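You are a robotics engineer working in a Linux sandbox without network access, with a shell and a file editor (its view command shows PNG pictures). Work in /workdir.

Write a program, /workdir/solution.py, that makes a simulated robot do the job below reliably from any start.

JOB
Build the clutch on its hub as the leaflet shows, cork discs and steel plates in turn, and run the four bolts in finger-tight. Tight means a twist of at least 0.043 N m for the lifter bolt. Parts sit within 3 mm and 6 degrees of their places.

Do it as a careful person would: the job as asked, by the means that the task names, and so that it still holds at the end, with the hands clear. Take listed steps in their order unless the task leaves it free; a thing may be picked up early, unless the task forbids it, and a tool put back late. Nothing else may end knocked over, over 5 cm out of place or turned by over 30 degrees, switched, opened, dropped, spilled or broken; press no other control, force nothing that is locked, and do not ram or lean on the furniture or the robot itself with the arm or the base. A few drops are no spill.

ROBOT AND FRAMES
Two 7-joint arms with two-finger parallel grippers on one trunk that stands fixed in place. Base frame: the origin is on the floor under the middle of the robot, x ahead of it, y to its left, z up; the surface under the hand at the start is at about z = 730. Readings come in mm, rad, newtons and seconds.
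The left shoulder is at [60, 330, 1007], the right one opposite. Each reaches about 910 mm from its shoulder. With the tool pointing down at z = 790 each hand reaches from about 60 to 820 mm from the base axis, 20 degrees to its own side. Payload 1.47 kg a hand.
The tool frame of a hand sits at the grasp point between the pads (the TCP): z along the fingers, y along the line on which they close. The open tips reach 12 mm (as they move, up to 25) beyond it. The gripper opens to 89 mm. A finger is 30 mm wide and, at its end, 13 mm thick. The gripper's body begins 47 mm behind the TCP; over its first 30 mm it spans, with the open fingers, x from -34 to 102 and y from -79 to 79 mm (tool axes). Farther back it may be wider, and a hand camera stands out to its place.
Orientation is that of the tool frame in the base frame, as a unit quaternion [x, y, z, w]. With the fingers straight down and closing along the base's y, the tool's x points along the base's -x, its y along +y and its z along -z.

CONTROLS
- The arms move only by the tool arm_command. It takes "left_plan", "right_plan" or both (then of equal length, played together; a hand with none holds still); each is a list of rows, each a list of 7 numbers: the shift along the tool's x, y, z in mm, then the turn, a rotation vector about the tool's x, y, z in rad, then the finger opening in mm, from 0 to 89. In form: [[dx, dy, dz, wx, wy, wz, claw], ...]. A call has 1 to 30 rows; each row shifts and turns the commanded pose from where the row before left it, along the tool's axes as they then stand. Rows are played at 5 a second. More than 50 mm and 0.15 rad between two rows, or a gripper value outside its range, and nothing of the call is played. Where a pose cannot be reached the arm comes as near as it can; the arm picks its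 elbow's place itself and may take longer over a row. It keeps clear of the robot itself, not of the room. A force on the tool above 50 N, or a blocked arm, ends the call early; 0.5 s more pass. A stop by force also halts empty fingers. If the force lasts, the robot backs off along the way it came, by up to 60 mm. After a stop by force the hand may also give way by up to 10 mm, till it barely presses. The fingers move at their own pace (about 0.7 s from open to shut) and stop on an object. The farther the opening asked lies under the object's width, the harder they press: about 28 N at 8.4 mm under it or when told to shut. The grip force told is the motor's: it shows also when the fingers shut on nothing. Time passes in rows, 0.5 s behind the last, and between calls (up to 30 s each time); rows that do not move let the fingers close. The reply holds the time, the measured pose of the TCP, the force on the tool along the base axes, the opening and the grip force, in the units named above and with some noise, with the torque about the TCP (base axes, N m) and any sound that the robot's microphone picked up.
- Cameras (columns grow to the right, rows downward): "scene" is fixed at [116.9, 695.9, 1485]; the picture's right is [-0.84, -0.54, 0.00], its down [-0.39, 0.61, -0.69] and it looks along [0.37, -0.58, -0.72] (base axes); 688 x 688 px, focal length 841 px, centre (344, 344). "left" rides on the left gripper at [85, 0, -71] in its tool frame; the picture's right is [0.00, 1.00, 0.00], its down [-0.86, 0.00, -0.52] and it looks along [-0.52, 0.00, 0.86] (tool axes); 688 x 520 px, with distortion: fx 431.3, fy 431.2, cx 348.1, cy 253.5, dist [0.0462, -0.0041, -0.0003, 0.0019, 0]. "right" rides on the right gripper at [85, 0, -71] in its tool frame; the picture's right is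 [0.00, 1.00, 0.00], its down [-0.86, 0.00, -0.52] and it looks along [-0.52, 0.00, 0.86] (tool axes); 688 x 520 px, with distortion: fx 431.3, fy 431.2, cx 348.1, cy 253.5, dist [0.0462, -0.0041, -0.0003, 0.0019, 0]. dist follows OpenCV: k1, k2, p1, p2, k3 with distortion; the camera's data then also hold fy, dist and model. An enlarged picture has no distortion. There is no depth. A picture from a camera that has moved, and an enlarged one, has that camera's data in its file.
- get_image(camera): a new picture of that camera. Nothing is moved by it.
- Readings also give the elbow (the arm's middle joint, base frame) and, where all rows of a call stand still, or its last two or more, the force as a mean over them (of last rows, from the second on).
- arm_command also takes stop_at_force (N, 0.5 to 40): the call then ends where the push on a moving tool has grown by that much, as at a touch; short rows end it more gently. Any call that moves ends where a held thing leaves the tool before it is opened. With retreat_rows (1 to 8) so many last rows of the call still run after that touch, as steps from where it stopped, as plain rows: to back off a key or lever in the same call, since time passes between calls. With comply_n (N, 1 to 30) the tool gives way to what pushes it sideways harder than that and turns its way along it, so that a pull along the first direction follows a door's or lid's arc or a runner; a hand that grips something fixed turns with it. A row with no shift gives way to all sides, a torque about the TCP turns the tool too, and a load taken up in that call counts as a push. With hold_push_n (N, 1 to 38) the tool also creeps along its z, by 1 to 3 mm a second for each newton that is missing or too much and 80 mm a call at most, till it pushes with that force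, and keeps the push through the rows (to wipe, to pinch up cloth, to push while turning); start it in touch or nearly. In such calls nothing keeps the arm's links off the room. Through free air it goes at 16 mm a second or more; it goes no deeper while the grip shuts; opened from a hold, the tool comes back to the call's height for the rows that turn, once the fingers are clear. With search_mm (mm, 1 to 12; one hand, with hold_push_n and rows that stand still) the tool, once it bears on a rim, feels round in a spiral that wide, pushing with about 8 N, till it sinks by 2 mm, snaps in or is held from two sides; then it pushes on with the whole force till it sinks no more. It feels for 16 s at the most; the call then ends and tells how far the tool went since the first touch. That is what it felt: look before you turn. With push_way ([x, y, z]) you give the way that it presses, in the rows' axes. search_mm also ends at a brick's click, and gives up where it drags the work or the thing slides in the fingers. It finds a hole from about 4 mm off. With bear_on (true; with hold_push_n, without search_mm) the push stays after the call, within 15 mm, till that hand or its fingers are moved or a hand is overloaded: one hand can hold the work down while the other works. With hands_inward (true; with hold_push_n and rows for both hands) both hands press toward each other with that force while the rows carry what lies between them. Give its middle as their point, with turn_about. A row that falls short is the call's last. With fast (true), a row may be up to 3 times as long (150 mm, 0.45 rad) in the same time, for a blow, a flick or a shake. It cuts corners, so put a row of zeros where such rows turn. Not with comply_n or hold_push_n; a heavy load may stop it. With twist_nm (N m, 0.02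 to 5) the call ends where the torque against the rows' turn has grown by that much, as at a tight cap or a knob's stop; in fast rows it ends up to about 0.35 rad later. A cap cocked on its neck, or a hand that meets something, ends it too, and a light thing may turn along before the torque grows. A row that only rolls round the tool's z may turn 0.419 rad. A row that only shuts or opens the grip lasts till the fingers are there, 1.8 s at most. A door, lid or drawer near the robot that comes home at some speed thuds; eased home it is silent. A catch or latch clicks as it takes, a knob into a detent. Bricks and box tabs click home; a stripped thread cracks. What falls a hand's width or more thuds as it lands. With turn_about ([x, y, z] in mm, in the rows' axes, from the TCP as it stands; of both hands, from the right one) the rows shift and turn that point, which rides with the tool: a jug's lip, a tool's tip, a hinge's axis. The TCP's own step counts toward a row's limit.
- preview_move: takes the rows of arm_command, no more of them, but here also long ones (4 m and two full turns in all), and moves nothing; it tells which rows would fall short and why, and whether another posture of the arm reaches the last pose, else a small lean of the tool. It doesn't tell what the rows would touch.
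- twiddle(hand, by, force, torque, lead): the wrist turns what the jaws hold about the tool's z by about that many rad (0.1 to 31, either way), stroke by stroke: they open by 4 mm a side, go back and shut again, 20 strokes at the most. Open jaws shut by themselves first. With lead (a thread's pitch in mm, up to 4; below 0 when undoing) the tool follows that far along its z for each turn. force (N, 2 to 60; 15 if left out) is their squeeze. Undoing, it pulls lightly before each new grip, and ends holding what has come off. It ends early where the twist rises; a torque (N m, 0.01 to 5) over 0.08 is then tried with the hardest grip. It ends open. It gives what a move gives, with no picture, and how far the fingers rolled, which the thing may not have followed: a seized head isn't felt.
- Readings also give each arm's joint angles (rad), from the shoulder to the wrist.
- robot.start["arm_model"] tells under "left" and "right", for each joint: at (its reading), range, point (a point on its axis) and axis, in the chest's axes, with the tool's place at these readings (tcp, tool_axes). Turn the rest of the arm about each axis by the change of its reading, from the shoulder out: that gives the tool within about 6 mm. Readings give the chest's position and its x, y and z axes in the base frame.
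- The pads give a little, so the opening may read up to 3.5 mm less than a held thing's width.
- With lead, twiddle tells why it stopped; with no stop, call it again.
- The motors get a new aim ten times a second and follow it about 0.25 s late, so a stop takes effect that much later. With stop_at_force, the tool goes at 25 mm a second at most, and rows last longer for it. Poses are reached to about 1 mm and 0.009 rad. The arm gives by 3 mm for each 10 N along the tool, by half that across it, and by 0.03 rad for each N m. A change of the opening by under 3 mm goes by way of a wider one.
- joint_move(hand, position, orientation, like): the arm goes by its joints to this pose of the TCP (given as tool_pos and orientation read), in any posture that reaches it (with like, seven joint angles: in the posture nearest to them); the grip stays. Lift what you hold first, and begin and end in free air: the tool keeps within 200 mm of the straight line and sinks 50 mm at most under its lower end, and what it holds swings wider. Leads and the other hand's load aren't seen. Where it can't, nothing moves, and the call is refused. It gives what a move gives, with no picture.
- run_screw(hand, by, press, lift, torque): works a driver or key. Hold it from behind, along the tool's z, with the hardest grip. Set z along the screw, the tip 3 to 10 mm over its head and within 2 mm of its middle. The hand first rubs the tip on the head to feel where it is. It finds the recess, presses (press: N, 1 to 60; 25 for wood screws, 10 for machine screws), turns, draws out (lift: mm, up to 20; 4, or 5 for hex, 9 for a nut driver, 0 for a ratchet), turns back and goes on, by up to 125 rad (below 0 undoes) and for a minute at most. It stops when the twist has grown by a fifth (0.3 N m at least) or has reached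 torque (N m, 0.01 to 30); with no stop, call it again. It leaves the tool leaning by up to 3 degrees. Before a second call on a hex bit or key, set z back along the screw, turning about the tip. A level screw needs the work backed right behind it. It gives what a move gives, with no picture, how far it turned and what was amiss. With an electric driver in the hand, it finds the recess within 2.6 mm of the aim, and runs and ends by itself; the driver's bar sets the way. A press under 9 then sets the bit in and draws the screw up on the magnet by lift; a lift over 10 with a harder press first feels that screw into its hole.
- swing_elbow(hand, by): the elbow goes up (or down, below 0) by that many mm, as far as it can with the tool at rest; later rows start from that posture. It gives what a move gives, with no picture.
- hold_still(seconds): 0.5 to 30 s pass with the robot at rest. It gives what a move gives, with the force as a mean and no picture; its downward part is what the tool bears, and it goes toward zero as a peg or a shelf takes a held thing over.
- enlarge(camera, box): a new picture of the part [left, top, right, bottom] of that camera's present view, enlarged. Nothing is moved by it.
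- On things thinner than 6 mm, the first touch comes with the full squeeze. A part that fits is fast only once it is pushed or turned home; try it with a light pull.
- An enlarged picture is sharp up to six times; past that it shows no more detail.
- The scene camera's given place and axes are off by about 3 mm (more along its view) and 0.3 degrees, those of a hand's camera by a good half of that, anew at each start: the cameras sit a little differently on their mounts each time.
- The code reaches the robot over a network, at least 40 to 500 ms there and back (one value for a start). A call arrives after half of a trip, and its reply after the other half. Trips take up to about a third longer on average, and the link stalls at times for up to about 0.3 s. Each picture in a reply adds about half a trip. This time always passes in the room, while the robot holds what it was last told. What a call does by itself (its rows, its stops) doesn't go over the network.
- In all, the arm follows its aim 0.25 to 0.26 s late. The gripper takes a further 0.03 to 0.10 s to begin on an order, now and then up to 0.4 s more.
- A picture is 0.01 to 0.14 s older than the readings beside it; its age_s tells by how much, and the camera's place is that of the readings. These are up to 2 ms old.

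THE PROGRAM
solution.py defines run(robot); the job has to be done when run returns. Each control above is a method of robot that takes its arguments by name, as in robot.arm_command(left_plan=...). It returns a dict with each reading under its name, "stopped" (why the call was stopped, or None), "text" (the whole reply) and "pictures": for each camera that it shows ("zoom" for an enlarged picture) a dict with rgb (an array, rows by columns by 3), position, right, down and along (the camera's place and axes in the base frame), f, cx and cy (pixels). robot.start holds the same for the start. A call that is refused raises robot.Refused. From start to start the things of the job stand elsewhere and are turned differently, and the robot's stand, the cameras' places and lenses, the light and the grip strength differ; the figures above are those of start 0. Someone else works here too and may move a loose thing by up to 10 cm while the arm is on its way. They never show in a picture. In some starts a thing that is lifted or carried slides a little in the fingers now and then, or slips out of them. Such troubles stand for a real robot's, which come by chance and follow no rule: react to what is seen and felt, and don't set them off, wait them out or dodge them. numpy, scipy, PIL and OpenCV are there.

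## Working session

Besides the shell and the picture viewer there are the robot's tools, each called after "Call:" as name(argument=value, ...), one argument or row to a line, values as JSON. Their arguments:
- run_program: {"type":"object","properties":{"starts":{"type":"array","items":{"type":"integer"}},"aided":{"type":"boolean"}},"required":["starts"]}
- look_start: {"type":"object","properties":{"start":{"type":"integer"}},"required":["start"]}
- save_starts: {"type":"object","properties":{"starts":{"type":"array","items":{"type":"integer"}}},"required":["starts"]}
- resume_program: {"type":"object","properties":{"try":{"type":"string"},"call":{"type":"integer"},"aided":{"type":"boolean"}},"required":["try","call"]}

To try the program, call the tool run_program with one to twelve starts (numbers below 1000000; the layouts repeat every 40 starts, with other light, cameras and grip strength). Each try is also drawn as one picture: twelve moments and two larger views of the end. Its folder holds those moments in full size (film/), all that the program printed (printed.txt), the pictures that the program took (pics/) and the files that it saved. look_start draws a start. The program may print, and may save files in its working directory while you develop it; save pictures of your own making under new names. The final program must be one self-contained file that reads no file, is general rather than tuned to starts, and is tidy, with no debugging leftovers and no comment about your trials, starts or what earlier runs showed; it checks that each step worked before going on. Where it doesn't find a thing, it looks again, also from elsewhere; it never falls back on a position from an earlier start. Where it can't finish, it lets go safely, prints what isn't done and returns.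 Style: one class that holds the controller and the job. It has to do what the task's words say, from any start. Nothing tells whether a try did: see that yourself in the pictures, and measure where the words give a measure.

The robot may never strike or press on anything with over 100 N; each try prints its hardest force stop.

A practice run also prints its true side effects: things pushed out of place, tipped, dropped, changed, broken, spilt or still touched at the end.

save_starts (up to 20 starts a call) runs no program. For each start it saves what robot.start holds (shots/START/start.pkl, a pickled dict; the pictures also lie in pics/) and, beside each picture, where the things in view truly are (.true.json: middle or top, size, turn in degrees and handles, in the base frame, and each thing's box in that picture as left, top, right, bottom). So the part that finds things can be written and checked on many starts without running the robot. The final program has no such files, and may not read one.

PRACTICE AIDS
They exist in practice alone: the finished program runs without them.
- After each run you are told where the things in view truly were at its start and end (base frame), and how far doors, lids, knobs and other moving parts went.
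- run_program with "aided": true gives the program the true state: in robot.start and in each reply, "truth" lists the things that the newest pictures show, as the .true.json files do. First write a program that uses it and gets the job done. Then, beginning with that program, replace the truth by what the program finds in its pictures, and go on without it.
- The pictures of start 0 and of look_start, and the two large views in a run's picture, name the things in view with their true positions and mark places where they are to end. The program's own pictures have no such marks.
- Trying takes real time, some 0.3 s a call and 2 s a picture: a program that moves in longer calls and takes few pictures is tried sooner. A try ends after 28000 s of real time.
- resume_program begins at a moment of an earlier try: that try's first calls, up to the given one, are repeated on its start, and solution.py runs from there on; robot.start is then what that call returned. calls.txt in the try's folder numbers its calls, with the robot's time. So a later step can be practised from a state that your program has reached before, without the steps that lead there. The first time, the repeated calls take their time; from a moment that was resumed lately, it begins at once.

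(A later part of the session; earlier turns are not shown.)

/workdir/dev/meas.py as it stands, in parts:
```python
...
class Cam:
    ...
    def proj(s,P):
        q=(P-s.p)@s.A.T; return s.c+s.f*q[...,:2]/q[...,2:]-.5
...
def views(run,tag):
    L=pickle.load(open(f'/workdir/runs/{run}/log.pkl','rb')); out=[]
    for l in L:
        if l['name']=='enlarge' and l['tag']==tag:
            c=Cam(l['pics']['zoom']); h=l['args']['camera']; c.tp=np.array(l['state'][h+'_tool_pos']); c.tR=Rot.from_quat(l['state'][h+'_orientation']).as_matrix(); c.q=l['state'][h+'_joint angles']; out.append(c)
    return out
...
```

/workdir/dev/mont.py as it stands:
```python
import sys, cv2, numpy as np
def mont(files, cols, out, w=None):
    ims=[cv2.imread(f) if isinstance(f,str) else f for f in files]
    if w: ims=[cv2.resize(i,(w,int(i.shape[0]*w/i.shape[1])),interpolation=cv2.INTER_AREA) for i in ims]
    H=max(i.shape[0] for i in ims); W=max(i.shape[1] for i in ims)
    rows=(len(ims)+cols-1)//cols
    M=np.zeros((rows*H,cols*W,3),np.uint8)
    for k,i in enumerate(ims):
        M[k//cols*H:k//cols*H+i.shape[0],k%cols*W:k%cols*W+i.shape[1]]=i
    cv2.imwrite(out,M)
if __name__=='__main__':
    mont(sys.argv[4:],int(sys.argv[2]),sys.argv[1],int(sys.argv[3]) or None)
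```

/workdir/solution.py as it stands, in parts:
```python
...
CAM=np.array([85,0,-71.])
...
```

View /workdir/view/sv0.png

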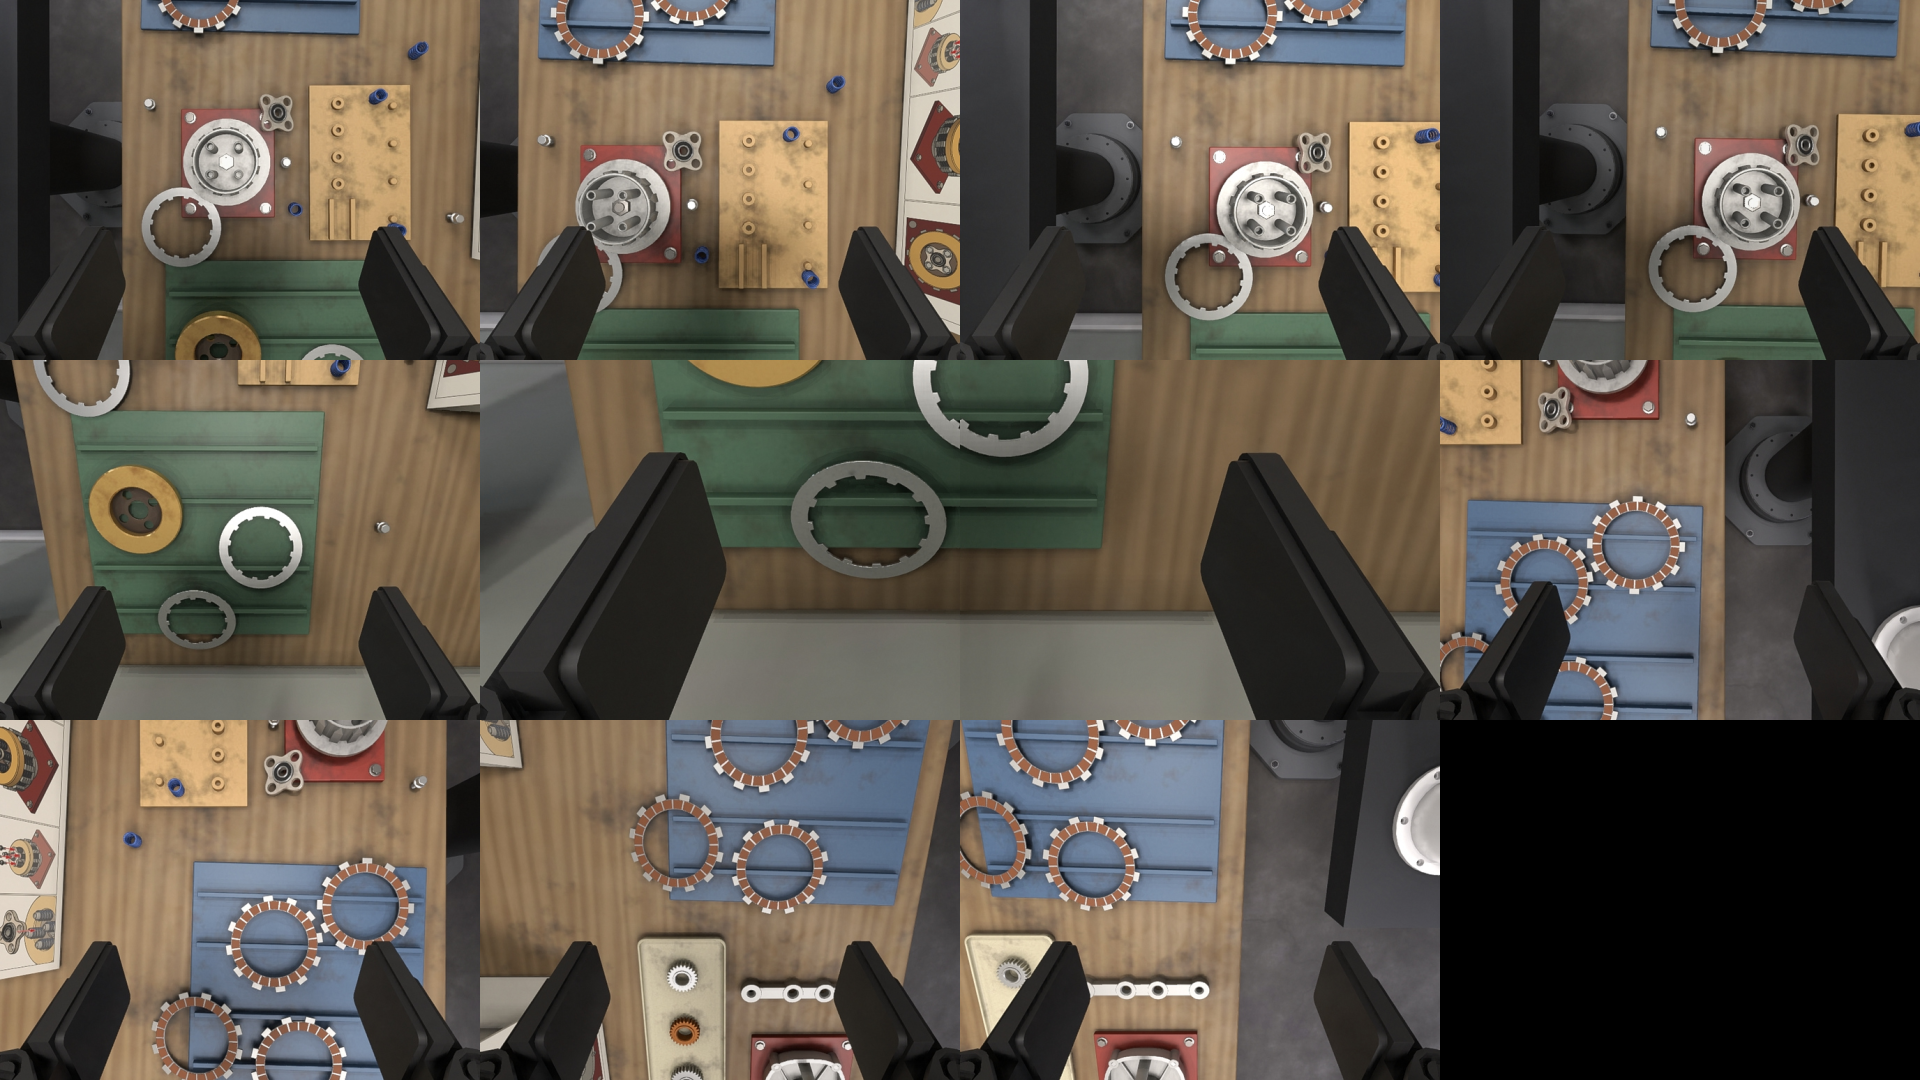

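```bash
cd /workdir && python3 -c "
import pickle,numpy as np
np.set_printoptions(precision=3,suppress=True,linewidth=200)
s=pickle.load(open('shots/0/start.pkl','rb'))
print(s.keys())
for h in ('left','right'):
    m=s['arm_model'][h]
    print(h,m if not isinstance(m,dict) else '')
    for k,v in m.items():
        if isinstance(v,list) and isinstance(v[0],dict):
            for j in v: print(j)
        else: print(k,v)
for i in range(40):
    s=pickle.load(open(f'shots/{i}/start.pkl','rb')); print(i,s['chest position'],np.round(s['left_tool_pos']),np.round(s['right_tool_pos']),np.round(s['right_elbow']),np.degrees(s['right_joint angles']).round())
"
```

```text
dict_keys(['stopped', 'text', 't', 'left_tool_pos', 'left_orientation', 'left_force', 'left_torque', 'left_opening', 'left_finger_force', 'left_joint angles', 'left_elbow', 'right_tool_pos', 'right_orientation', 'right_force', 'right_torque', 'right_opening', 'right_finger_force', 'right_joint angles', 'right_elbow', 'chest position', 'chest axes', 'pictures'])Traceback (most recent call last):
  File "<string>", line 7, in <module>
    m=s['arm_model'][h]
      ~^^^^^^^^^^^^^
KeyError: 'arm_model'
```

```bash
cd /workdir && python3 -c "
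import pickle,numpy as np
np.set_printoptions(precision=3,suppress=True,linewidth=200)
a=pickle.load(open('runs/007_start0/arm.pkl','rb'))
for h in ('left','right'):
    m=a[h]
    for k,v in m.items():
        if isinstance(v,list) and isinstance(v[0],dict):
            for j in v: print(j)
        else: print(k,v)
for i in range(0,40,3):
    s=pickle.load(open(f'shots/{i}/start.pkl','rb')); print(i,s['chest position'],np.round(s['left_tool_pos']),np.round(s['right_tool_pos']),np.round(s['right_elbow']),np.degrees(s['right_joint angles']).round())
"; cat dev/m_noise.py | head -30
```

```text
at [0.48276, -0.41696, -0.15586, 2.1869, -0.06423, 1.36781, -2.78869]
range [[-3.05433, 3.05433], [-2.02458, 2.05949], [-3.05433, 3.05433], [-0.05236, 3.15905], [-3.05433, 3.05433], [-1.65806, 3.10669], [-3.05433, 3.05433]]
point [[60.0, 330.0, 0.0], [60.0, 330.0, 0.0], [-45.1, 385.1, 267.9], [0.7, 370.3, 288.9], [331.8, 253.6, 295.5], [331.8, 253.6, 295.5], [403.1, 227.3, 198.5]]
axis [[0.0, 0.0, -1.0], [0.4642, 0.8857, 0.0], [0.3587, -0.188, -0.9143], [0.3328, 0.9409, -0.0629], [-0.9191, 0.3386, 0.2018], [0.3457, 0.9384, 0.0], [0.0001, -0.0001, 1.0]]
slides [False, False, False, False, False, False, False]
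tcp [403.1, 227.4, 48.7]
tool_axes [[-1.0, 0.0, 0.0001], [0.0, 1.0, 0.0001], [-0.0001, 0.0001, -1.0]]
at [0.943, -0.25185, -0.46688, 2.13628, -0.11921, 1.2336, -2.61311]
range [[-3.05433, 3.05433], [-2.02458, 2.05949], [-3.05433, 3.05433], [-0.05236, 3.15905], [-3.05433, 3.05433], [-1.65806, 3.10669], [-3.05433, 3.05433]]
point [[60.0, -330.0, 0.0], [60.0, -330.0, 0.0], [17.1, -389.1, 283.8], [62.9, -366.2, 295.4], [368.6, -198.4, 254.7], [368.6, -198.4, 254.7], [434.3, -160.1, 157.7]]
axis [[0.0, 0.0, 1.0], [-0.8094, 0.5873, 0.0], [-0.1464, -0.2017, 0.9684], [-0.4667, 0.8773, 0.1122], [0.8149, 0.4758, -0.331], [-0.5043, 0.8635, 0.0], [-0.0001, -0.0001, -1.0]]
slides [False, False, False, False, False, False, False]
tcp [434.2, -160.1, 7.9]
tool_axes [[-1.0, 0.0, 0.0001], [0.0, 1.0, -0.0001], [-0.0001, -0.0001, -1.0]]
0 [1.0, 0.2, 1007.4] [ 403.  228. 1055.] [ 434. -160. 1014.] [  64. -365. 1306.] [  54.  -14.  -27.  122.   -7.   71. -150.]
3 [0.3, 0.3, 1007.1] [ 446.  122. 1049.] [ 390. -250. 1096.] [   2. -423. 1282.] [  47.  -30.  -24.  121.  -12.   87. -154.]
6 [-0.2, 0.2, 1007.7] [ 446.  129. 1044.] [ 401. -230. 1071.] [  -5. -358. 1298.] [  20.  -24.   -3.  123.   -1.   81. -162.]
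9 [0.3, -0.4, 1006.8] [ 357.  161. 1092.] [ 469. -240. 1006.] [  63. -352. 1303.] [  37.  -12.  -23.  122.   -5.   69. -164.]
12 [0.1, 0.2, 1008.3] [ 360.  154. 1106.] [ 424. -189. 1022.] [  84. -445. 1280.] [  81.  -29.  -49.  125.  -22.   76. -139.]
15 [-0.3, 0.2, 1006.9] [ 376.  108. 1082.] [ 414. -208. 1059.] [  14. -362. 1300.] [  28.  -21.   -7.  122.   -3.   78. -158.]
18 [-0.6, 0.2, 1008.1] [ 453.  101. 1036.] [ 439. -312. 1021.] [  23. -408. 1292.] [  45.  -24.  -35.  127.  -14.   74. -164.]
21 [-0.4, -0.1, 1006.9] [ 430.  170. 1026.] [ 398. -234. 1096.] [  -7. -359. 1297.] [  21.  -24.   -4.  119.   -1.   85. -163.]
24 [-0.1, 0.4, 1006.6] [ 432.  163. 1059.] [ 438. -148. 1012.] [  70. -363. 1302.] [  60.  -13.  -32.  121.   -7.   70. -148.]
27 [-0.4, 0.2, 1007.7] [ 433.  168. 1013.] [ 364. -146. 1108.] [  33. -406. 1292.] [  57.  -25.  -20.  116.   -8.   87. -140.]
30 [-0.7, 0.3, 1007.2] [ 446.  122. 1021.] [ 406. -222. 1040.] [  -0. -353. 1297.] [  20.  -23.   -2.  127.   -1.   76. -162.]
33 [-0.8, 0.7, 1006.6] [ 390.   34. 1063.] [ 391. -248. 1060.] [  30. -471. 1270.] [  65.  -36.  -37.  126.  -21.   85. -145.]
36 [0.4, 0.1, 1007.2] [ 457.   72. 1048.] [ 458. -275. 1022.] [  48. -388. 1299.] [  47.  -19.  -35.  123.  -11.   73. -163.]
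39 [-0.1, 0.6, 1006.6] [ 430.  171. 1016.] [ 437. -156. 1070.] [  96. -414. 1291.] [  86.  -22.  -50.  113.  -17.   82. -140.]
import sys; sys.path.insert(0,'/workdir/dev')
from meas import *
import io,contextlib
run='007_start0'
L=pickle.load(open(f'/workdir/runs/{run}/log.pkl','rb')); am=pickle.load(open(f'/workdir/runs/{run}/arm.pkl','rb'))['right']
def fk(q):
    R=np.eye(3);t=np.zeros(3)
    for a,p,d in zip(am['axis'],am['point'],np.array(q)-am['at']):
        Q=Rot.from_rotvec(np.array(a)/np.linalg.norm(a)*d).as_matrix(); t=t+R@(p-Q@p); R=R@Q
    return R@am['tcp']+t+[1,.2,1007.4]
V=views(run,'hub'); prev=[L[i-1] for i,l in enumerate(L) if l['tag']=='hub']
def model(d,c):
    L=[circ(53,26.5),circ(37,53),circ(35,53)]
    for sx in(-1,1):
        for sy in(-1,1): L+=[circ(3.38,73.3,(sx*15.2,sy*15.2),16)]
    P=np.vstack([l[0] for l in L]);T=np.vstack([l[1] for l in L]); vis=np.ones(len(P),bool)
    for z,r in((53,38),):
        k=(z-P[:,2])/(c[2]-P[:,2]); Q=P+k[:,None]*(c-P); vis&=~((k>1e-3)&(np.hypot(Q[:,0],Q[:,1])<r))
    return P,T,vis
al=np.array([-.5171,0,.8559]); M=np.array([[0,1,0],np.cross(al,[0,1,0]),al])
rows=[];p0=[429.7,-25.7,738.8,0,0,0]
for c,l in zip(V,prev):
    with contextlib.redirect_stdout(io.StringIO()): dd,ps,ims=fitall([c],model,{},[p0],ws=(6,4,3,2,2))
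    p=ps[0]; p0=p; top=p[:3]+Rot.from_rotvec(p[3:]).apply([0,0,65])-[429.7,-25.7,803.8]
    q=c.p-c.A.T@M@[85,0,-71]; o=np.array([430,-26,865])
    rows.append((q-top-o,fk(c.q)-o,c.tp-o,q-o,Rot.from_rotvec(p[3:]).as_matrix().T@c.A.T@M,c.q,c.A.T@M))
cv2.imwrite('/workdir/view/m1.png',ims[0])
pickle.dump(rows,open('/workdir/dev/noise.pkl','wb'))
T=np.array([r[0] for r in rows]);F=np.array([r[1] for r in rows]);P=np.array([r[2] for r in rows]);C=np.array([r[3] for r in rows])
for n,A in (('fk',F),('tcp',P),('cam',C)): print(n,(A-T).std(0),1.48*np.median(abs(A-T-np.median(A-T,0)),0))
```

```bash
cd /workdir && cat > dev/t1.py <<'E'
import pickle,cv2,sys,numpy as np
sys.path.insert(0,'dev')
from meas import *
from mont import mont
def top(c,x0,x1,y0,y1,z=730,s=1):
    X,Y=np.meshgrid(np.arange(x1,x0,-1/s),np.arange(y1,y0,-1/s),indexing='ij'); P=np.dstack([X,Y,0*X+z]); uv=c.proj(P).astype(np.float32)
    return cv2.remap(c.rgb,uv[...,0],uv[...,1],cv2.INTER_LINEAR)
ims=[]
for s in (0,20,27,35):
    V=pickle.load(open(f'runs/010_start{s}/views.pkl','rb')); v=V[4 if s!=35 else 3]; v['rgb']=cv2.imdecode(v['png'],1); c=Cam(v); im=top(c,250,750,-700,-250)
    for y in range(-700,-250,50): cv2.line(im,(-250-y,0),(-250-y,15),(0,255,255)); cv2.putText(im,str(y),(-250-y-18,28),0,.35,(0,255,255))
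    ims.append(im)
mont(ims,4,'view/a.png')
am=pickle.load(open('runs/007_start0/arm.pkl','rb'))['right']
def fk(q):
    R=np.eye(3);t=np.zeros(3);out=[]
    for a,p,d in zip(am['axis'],am['point'],np.array(q)-am['at']):
        out.append((R@p+t+[0,0,1007],R@a))
        Q=Rot.from_rotvec(np.array(a)/np.linalg.norm(a)*d).as_matrix(); t=t+R@(p-Q@p); R=R@Q
    return out
for q in ([53,-22,-16,142,27,43,-71],[47,-21,-10,142,29,45,-72],[23,-19,-17,128,4,69,-85],[25,-24,-17,130,-3,72,-80]):
    o=fk(np.radians(q)); print(o[3],o[4])
E
python3 dev/t1.py; grep -h "blocked" -A1 runs/010_start27/printed.txt
```

```text
(array([  33.66, -388.97, 1297.53]), array([-0.61,  0.78,  0.1 ])) (array([ 289.45, -174.09, 1189.53]), array([ 0.64,  0.57, -0.51]))
(array([  27.97, -377.68, 1299.03]), array([-0.61,  0.79,  0.06])) (array([ 287.3 , -168.85, 1187.66]), array([ 0.66,  0.55, -0.52]))
(array([  21.9 , -362.83, 1300.34]), array([-0.12,  0.99,  0.1 ])) (array([ 367.37, -317.07, 1257.66]), array([ 0.93,  0.14, -0.34]))
(array([   0.06, -374.87, 1295.05]), array([-0.16,  0.98,  0.12])) (array([ 345.03, -314.72, 1269.66]), array([ 0.94,  0.19, -0.29]))
arm_command stopped in row 10 (right hand): the arm was blocked; the commanded pose is now the measured one
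right [ 300. -300. 1030.] err 87.6 rho 83 [ 33. -34. -25. 135. -11.  75. -76.] [-31.7, -419.9, 1276.4]
```

View /workdir/view/a.png

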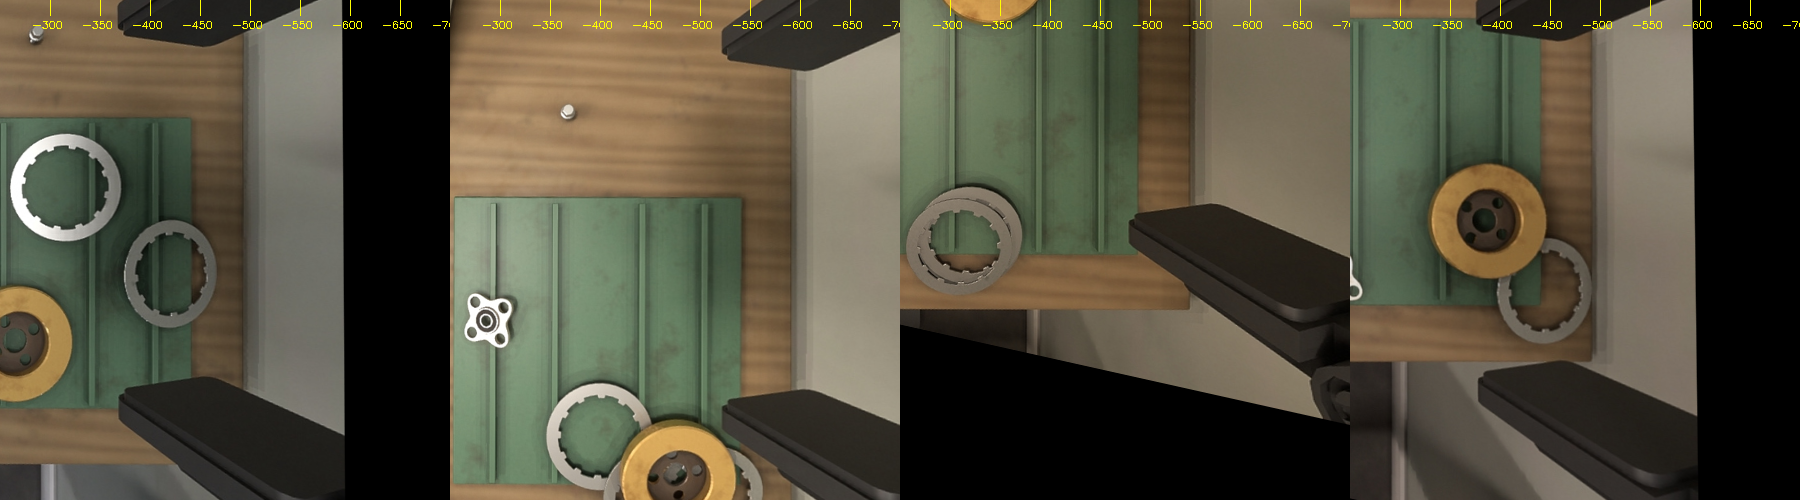

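```bash
cd /workdir && cat > dev/e6.py <<'E'
import numpy as np, cv2, pickle, time
from scipy.spatial.transform import Rotation as Rot
np.set_printoptions(precision=1,suppress=True,linewidth=200)
DOWN=np.diag([-1.,1,-1]); UP=np.array([0,0,1.]); CAM=np.array([85,0,-71.])
def rot(v): return cv2.Rodrigues(np.array(v,float))[0]
def rv(R): return Rot.from_matrix(R).as_rotvec()
def Rz(a): return rot([0,0,np.radians(a)])
def Ry(a): return rot([0,np.radians(a),0])
def wrap(a): return (a+np.pi)%(2*np.pi)-np.pi
class X:
    def __init__(s,r): s.r=r; s.st=dict(r.start); s.am=r.start['arm_model']; s.chest=np.array([0,0,1007.4])
    def call(s,n,**k):
        t=s.st['t']; r=getattr(s.r,n)(**k); s.st.update(r); s.dt=r.get('t',t)-t
        if r['stopped']: print(n,r['stopped'])
        return r
    def pose(s,h): return np.array(s.st[h+'_tool_pos']),Rot.from_quat(s.st[h+'_orientation']).as_matrix()
    def fk(s,h,q):
        m=s.am[h]; R=np.eye(3); t=s.chest; P=[];A=[]
        for a,p,d in zip(np.array(m['axis']),np.array(m['point']),q-np.array(m['at'])):
            P.append(R@p+t); A.append(R@a); Q=rot(a*d); t=t+R@(p-Q@p); R=R@Q
        return np.array(P),np.array(A),R@m['tcp']+t,R@np.array(m['tool_axes']).T
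    def ik(s,h,p,R,lean=0):
        sg=1 if h=='right' else -1; S=s.fk(h,np.zeros(7))[0][0]; d=p-247*R[:,2]-S; b=np.arctan2(d[1],d[0]); n=np.array([-np.sin(b),np.cos(b),0])*sg
        q=np.array([sg*b,.2,0,1.7,0,1.5,0]); Rq=s.fk(h,q)[3]; E=Rq.T@R; q[6]=np.arctan2(E[1,0]-E[0,1],E[0,0]+E[1,1])*sg
        for it in range(60):
            P,A,t,Rq=s.fk(h,q); e=np.r_[p-t,200*rv(R@Rq.T)]; J=np.vstack([np.cross(A,t-P).T,200*A.T])
            if lean and it>20: row=np.r_[np.cross(A[:3],P[3]-P[:3])@n,0,0,0,0]; ee=lean-(P[3]-S)@n
            else: row=np.array([0,0,200,0,0,0,0.]); ee=-200*q[2]
            J=np.vstack([J,row]); e=np.r_[e,ee]; dq=np.linalg.solve(J.T@J+25*np.eye(7),J.T@e); q=q+dq*min(1,.3/max(abs(dq).max(),1e-9))
        return q,np.linalg.norm(e)
    def show(s,h,tag,p):
        print(tag,h,np.array(p),'err %.1f dt %.1f'%(np.linalg.norm(s.pose(h)[0]-p),s.dt),np.degrees(s.st[h+'_joint angles']).round(),s.st[h+'_elbow'])
    def jm(s,h,p,R,lean=0):
        q,e=s.ik(h,np.array(p,float),R,lean); print('  want',np.degrees(q).round(),round(e,2))
        try: s.call('joint_move',hand=h,position=list(map(float,p)),orientation=list(map(float,Rot.from_matrix(R).as_quat())),like=list(map(float,q)))
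        except s.r.Refused as e: print('refused',e)
        s.show(h,'jm',p)
    def go(s,h,p):
        p0,R0=s.pose(h); d=np.array(p)-p0; n=int(np.ceil(np.linalg.norm(d)/45))
        s.call('arm_command',**{h+'_plan':[[*map(float,R0.T@d/n),0,0,0,89.]]*n}); s.show(h,'go',p)
def run(robot):
    x=X(robot); R=Rz(-90)@DOWN; L=Rz(90)@DOWN
    x.jm('left',[400,380,980],L)
    x.jm('right',[450,-100,950],R)
    for p in ([450,-100,850],[450,-350,850],[650,-350,850],[650,-50,850],[380,-50,850],[450,-100,950]): x.go('right',p)
    x.call('swing_elbow',hand='right',by=100); x.show('right','swing',p)
    x.jm('right',[450,-350,850],R,80)
    for p in ([450,-350,830],[450,-350,900],[650,-350,850],[650,-50,850],[380,-50,850],[450,-100,950]): x.go('right',p)
    x.jm('right',[650,-350,850],R)
    x.jm('right',[380,-50,860],Rz(-180)@DOWN)
    x.jm('right',[380,-50,860],Rz(-270)@DOWN)
    x.jm('right',[385,-50,860],Rz(-270)@DOWN)
    x.jm('right',[385,-50,860],Rz(-90)@DOWN)
    x.jm('right',[450,-300,950],Rz(-90)@DOWN)
    x.jm('left',[650,100,900],L); x.jm('left',[400,0,900],L)
    for p in ([400,300,900],[700,300,900],[400,0,900]): x.go('left',p)
E
cp dev/e6.py solution.py
```

```text
(no output)
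```

Call:
run_program(
  starts=[0],
)

```text
start 0: the program ran to its end; ended at 60 s after 27 calls; force stops 0; side effects: none; picture: runs/011_start0/film.png
truly, at the start (base frame, mm): cork clutch disc middle [474.0, 383.0, 744.0], turned 106.0 degrees; steel clutch plate middle [481.0, -411.0, 741.0], turned -176.0 degrees; cork clutch disc middle [396.0, 196.0, 744.0], turned 178.0 degrees; steel clutch plate middle [370.0, -107.0, 738.0], turned -40.0 degrees; cork clutch disc middle [597.0, 355.0, 741.0], turned -44.0 degrees; steel clutch plate middle [563.0, -309.0, 741.0], turned -100.0 degrees; cork clutch disc middle [503.0, 240.0, 744.0], turned -172.0 degrees; gold pressure plate middle [418.0, -262.0, 749.0], turned 74.0 degrees; blue coil spring middle [515.0, -84.0, 741.0], turned -16.0 degrees; blue coil spring middle [641.0, -110.0, 747.0], turned 123.0 degrees; blue coil spring middle [672.0, 117.0, 741.0], turned -106.0 degrees; blue coil spring middle [618.0, 57.0, 747.0], turned -165.0 degrees; star plate middle [493.0, 38.0, 743.0], turned 93.0 degrees; lifter bolt middle [718.0, -96.0, 741.0], turned 109.0 degrees; lifter bolt middle [332.0, 49.0, 741.0], turned 38.0 degrees; lifter bolt middle [709.0, -281.0, 741.0], turned 83.0 degrees
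truly, at the end (base frame, mm): cork clutch disc middle [474.0, 383.0, 744.0], turned 106.0 degrees; steel clutch plate middle [481.0, -411.0, 741.0], turned -176.0 degrees; cork clutch disc middle [396.0, 196.0, 744.0], turned 178.0 degrees; steel clutch plate middle [370.0, -107.0, 738.0], turned -40.0 degrees; cork clutch disc middle [597.0, 355.0, 741.0], turned -44.0 degrees; steel clutch plate middle [563.0, -309.0, 741.0], turned -100.0 degrees; cork clutch disc middle [503.0, 240.0, 744.0], turned -172.0 degrees; gold pressure plate middle [418.0, -262.0, 749.0], turned 74.0 degrees; blue coil spring middle [515.0, -84.0, 741.0], turned -16.0 degrees; blue coil spring middle [641.0, -110.0, 747.0], turned 123.0 degrees; blue coil spring middle [672.0, 117.0, 741.0], turned -106.0 degrees; blue coil spring middle [618.0, 57.0, 747.0], turned -165.0 degrees; star plate middle [493.0, 38.0, 743.0], turned 93.0 degrees; lifter bolt middle [718.0, -96.0, 741.0], turned 109.0 degrees; lifter bolt middle [332.0, 49.0, 741.0], turned 38.0 degrees; lifter bolt middle [709.0, -281.0, 741.0], turned 83.0 degrees
.4]
  want [ -79.  -16.   76.  142.   23.   44. -110.] 0.0
jm right [ 450 -350  850] err 0.7 dt 3.4 [ -75.  -13.   72.  143.   19.   43. -107.] [96.6, -263.8, 1298.2]
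go right [ 450 -350  830] err 2.1 dt 0.8 [ -81.   -8.   79.  144.   12.   38. -102.] [104.7, -293.2, 1297.9]
go right [ 450 -350  900] err 1.5 dt 1.1 [ -67.  -22.   61.  139.   23.   54. -112.] [66.8, -234.2, 1288.6]
arm_command stopped in row 3 (right hand): the arm was blocked (forearm on something outside); the commanded pose is now the measured one
go right [ 650 -350  850] err 146.7 dt 2.0 [-75.   6.  73. 128.  -8.  50. -87.] [121.1, -359.9, 1295.5]
arm_command stopped in row 2 (right hand): the arm was blocked; the commanded pose is now the measured one
go right [650 -50 850] err 324.7 dt 1.8 [-66.   6.  66. 127.  -9.  51. -85.] [124.6, -359.3, 1293.1]
go right [380 -50 850] err 2.2 dt 2.9 [-58. -13.  99. 135.  18.  45. -62.] [63.6, -241.1, 1291.4]
go right [ 450 -100  950] err 2.2 dt 1.9 [-50. -10.  78. 122.  11.  61. -68.] [72.5, -267.2, 1299.0]
  want [ -2.  30.  -0.  96.   0.  54. -92.] 0.0
jm right [ 650 -350  850] err 0.8 dt 2.5 [ -2.  30.   0.  96.   0.  54. -92.] [254.6, -335.1, 1235.0]
  want [ 41.   1.   0. 135.  -0.  44.  41.] 0.0
jm right [380 -50 860] err 1.1 dt 3.6 [ 36.   1.   6. 135.  -1.  44.  42.] [103.6, -293.6, 1297.3]
  want [ 41.   1.  -0. 135.  -0.  44. 131.] 0.0
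jm right [380 -50 860] err 1.3 dt 2.5 [ 35.   1.   6. 135.  -0.  44. 131.] [104.2, -292.5, 1300.3]
  want [ 41.   1.   0. 135.  -0.  44. 131.] 0.0
jm right [385 -50 860] err 1.3 dt 0.9 [ 35.   1.   6. 134.  -0.  44. 131.] [104.4, -290.3, 1297.9]
  want [ 41.   1.   0. 135.  -0.  44. -49.] 0.0
jm right [385 -50 860] err 1.2 dt 4.3 [ 31.   1.  10. 135.  -1.  44. -49.] [105.1, -291.5, 1299.4]
  want [  4. -14.   0. 134.  -0.  59. -86.] 0.0
jm right [ 450 -300  950] err 0.5 dt 1.6 [  8. -14.  -3. 134.  -1.  60. -85.] [44.0, -336.1, 1302.9]
  want [ 21.  36.   0.  78.   0.  66. -69.] 0.0
jm left [650 100 900] err 0.5 dt 2.8 [ 20.  36.   2.  78.  -1.  66. -68.] [259.2, 256.5, 1212.6]
  want [ 44.   5.   0. 122.   0.  52. -46.] 0.0
jm left [400   0 900] err 0.7 dt 2.4 [ 38.   5.   7. 122.  -1.  53. -45.] [118.1, 276.3, 1292.3]
go left [400 300 900] err 1.4 dt 2.0 [ 24. -21. -19. 148.  -8.  52. -78.] [14.3, 371.3, 1298.3]
go left [700 300 900] err 3.8 dt 2.1 [ 16.  39. -19.  75.  13.  68. -94.] [279.3, 284.2, 1200.6]
go left [400   0 900] err 6.3 dt 2.7 [ 50.   5.  -5. 122.   1.  53. -46.] [113.7, 271.9, 1292.3]
```

```bash
cd /workdir && head -16 runs/011_start0/printed.txt; grep -i "stop\|force" runs/011_start0/calls.txt | head
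```

```text
  want [ -8. -25.   0. 139.   0.  66. -98.] 0.0
jm left [400 380 980] err 1.2 dt 2.0 [ -8. -25.  -0. 139.  -0.  66. -98.] [-15.3, 319.7, 1295.8]
  want [ 31.  -2.   0. 122.   0.  60. -59.] 0.0
jm right [ 450 -100  950] err 1.7 dt 2.6 [ 44.  -2. -13. 122.  -1.  60. -59.] [96.5, -308.5, 1301.5]
go right [ 450 -100  850] err 2.7 dt 1.2 [ 43.   6. -13. 131.   2.  43. -61.] [130.7, -280.8, 1292.2]
go right [ 450 -350  850] err 4.4 dt 2.5 [ 25.  -5. -27. 143.  -3.  41. -90.] [89.3, -340.9, 1301.8]
go right [ 650 -350  850] err 4.0 dt 2.3 [  18.   32.  -25.   96.   16.   56. -102.] [253.0, -287.7, 1229.2]
go right [650 -50 850] err 3.0 dt 2.2 [ 38.  45. -19.  73.  15.  64. -72.] [263.9, -193.5, 1179.2]
go right [380 -50 850] err 1.8 dt 2.7 [ 59.   2. -18. 136.   1.  42. -49.] [103.0, -287.0, 1296.7]
go right [ 450 -100  950] err 2.3 dt 1.9 [ 53.  -3. -22. 123.  -1.  59. -59.] [97.3, -313.2, 1301.4]
swing right [ 450 -100  950] err 2.2 dt 0.9 [ 53.  -3. -22. 123.  -1.  59. -59.] [97.3, -313.2, 1301.4]
  want [ -79.  -16.   76.  142.   23.   44. -110.] 0.0
jm right [ 450 -350  850] err 0.7 dt 3.4 [ -75.  -13.   72.  143.   19.   43. -107.] [96.6, -263.8, 1298.2]
go right [ 450 -350  830] err 2.1 dt 0.8 [ -81.   -8.   79.  144.   12.   38. -102.] [104.7, -293.2, 1297.9]
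go right [ 450 -350  900] err 1.5 dt 1.1 [ -67.  -22.   61.  139.   23.   54. -112.] [66.8, -234.2, 1288.6]
arm_command stopped in row 3 (right hand): the arm was blocked (forearm on something outside); the commanded pose is now the measured one
```

```bash
cd /workdir && cat > dev/e7.py <<'E'
import sys; sys.path.insert(0,'/workdir/dev')
from e6 import *
def wallgap(x,q):
    P,A,t,R=x.fk('right',q); f=P[4]-P[3]; f/=np.linalg.norm(f)
    return min((P[3]-A[3]*120)[1]-32,(P[3]+f*100-A[3]*100)[1]-45)
def run(robot):
    x=X(robot); V=[]; T={}
    def jm(h,p,R):
        for lean in (0,30,60,90):
            q,e=x.ik(h,np.array(p,float),R,lean)
            if h=='left' or wallgap(x,q)>-495: break
        if e>1: print('unreachable',h,p)
        try: x.call('joint_move',hand=h,position=list(map(float,p)),orientation=list(map(float,Rot.from_matrix(R).as_quat())),like=list(map(float,q)))
        except robot.Refused as e: print('refused',e)
    def shot(h,box=(0,0,688,520),tag='wide'):
        r=x.call('enlarge',camera=h,box=list(box)); c=dict(r['pictures']['zoom']); im=c.pop('rgb'); c['png']=cv2.imencode('.jpg',im[...,::-1],[1,97,cv2.IMWRITE_JPEG_SAMPLING_FACTOR,cv2.IMWRITE_JPEG_SAMPLING_FACTOR_444])[1]
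        c.update(tag=tag,hand=h,tcp=x.pose(h),opening=x.st[h+'_opening'],truth=r.get('truth')); V.append(c)
    def at(h,c,yaw,tilt,quads=True):
        R=Rz(yaw)@Ry(tilt)@DOWN; jm(h,np.array(c)-R@CAM,R); shot(h)
        if quads:
            for b in ((0,0,360,272),(328,0,688,272),(0,248,360,520),(328,248,688,520)): shot(h,b,'quad')
    jm('left',[400,380,1000],Rz(180)@DOWN)
    at('right',[450,-300,1120],-90,22)
    at('right',[680,-320,1130],180,31)
    at('right',[680,-110,1130],180,31)
    at('right',[520,-130,1120],180,12)
    jm('right',[430,-320,980],Rz(180)@DOWN)
    at('left',[450,280,1130],180,20)
    at('left',[680,290,1130],180,31)
    at('left',[680,90,1130],180,31)
    at('left',[450,60,1130],180,20)
    pickle.dump(V,open('views.pkl','wb'))
E
cp dev/e7.py solution.py; python3 - <<'E'
import sys,pickle; sys.path.insert(0,'/workdir/dev')
from e7 import *
from types import SimpleNamespace as NS
x=X(NS(start={'arm_model':pickle.load(open('/workdir/runs/007_start0/arm.pkl','rb'))}))
for q in ([53,-22,-16,142,27,43,-71],[47,-21,-10,142,29,45,-72],[23,-19,-17,128,4,69,-85],[-75,6,73,128,-8,50,-87],[25,-24,-17,130,-3,72,-80],[33,-34,-25,135,-11,75,-76]): print(wallgap(x,np.radians(q)))
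for h,c,yaw,tilt in (('right',[450,-300,1120],-90,22),('right',[680,-320,1130],180,31),('right',[680,-110,1130],180,31),('right',[520,-130,1120],180,12),('left',[450,280,1130],180,20),('left',[680,90,1130],180,31),('left',[450,60,1130],180,20)):
    R=Rz(yaw)@Ry(tilt)@DOWN; q,e=x.ik(h,np.array(c)-R@CAM,R); print(np.degrees(q),e,wallgap(x,q) if h=='right' else '')
E
```

```text
-514.8849799165337
-504.50979611514947
-513.4265455064555
-512.6340856764415
-524.4208808635
-562.4452386458813
[ -15.5  -13.4   -0.   123.2   21.7   77.3 -111.7] 1.733657306591792e-13 -493.32874422946145
[  1.1   0.6   0.  119.1  -1.2  29.3   1.9] 4.3018768094342213e-13 -480.8887499506104
[ 23.4   9.3  -0.  107.1 -20.1  36.5  36.7] 1.2067005270440492e-13 -432.84872147328645
[ 29.8 -15.7  -0.  125.4  -6.9  60.   32.7] 2.647385868334834e-13 -480.32915896515124
[ 10.6 -44.4   0.  149.2  -4.4  55.6  12.4] 3.239299733050885e-13 
[ 25.3  10.9   0.  104.8 -21.1  37.7  39. ] 2.636757029542401e-13 
[ 45.2 -20.5   0.  131.3 -17.   56.   53.2] 2.4608671358809055e-13 
```

```bash
cd /workdir && sed -i 's/>-495/>-487/; s/\[450,-300,1120\],-90,22/[470,-280,1120],-90,20/' dev/e7.py && cp dev/e7.py solution.py
```

```text
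(no output)
```

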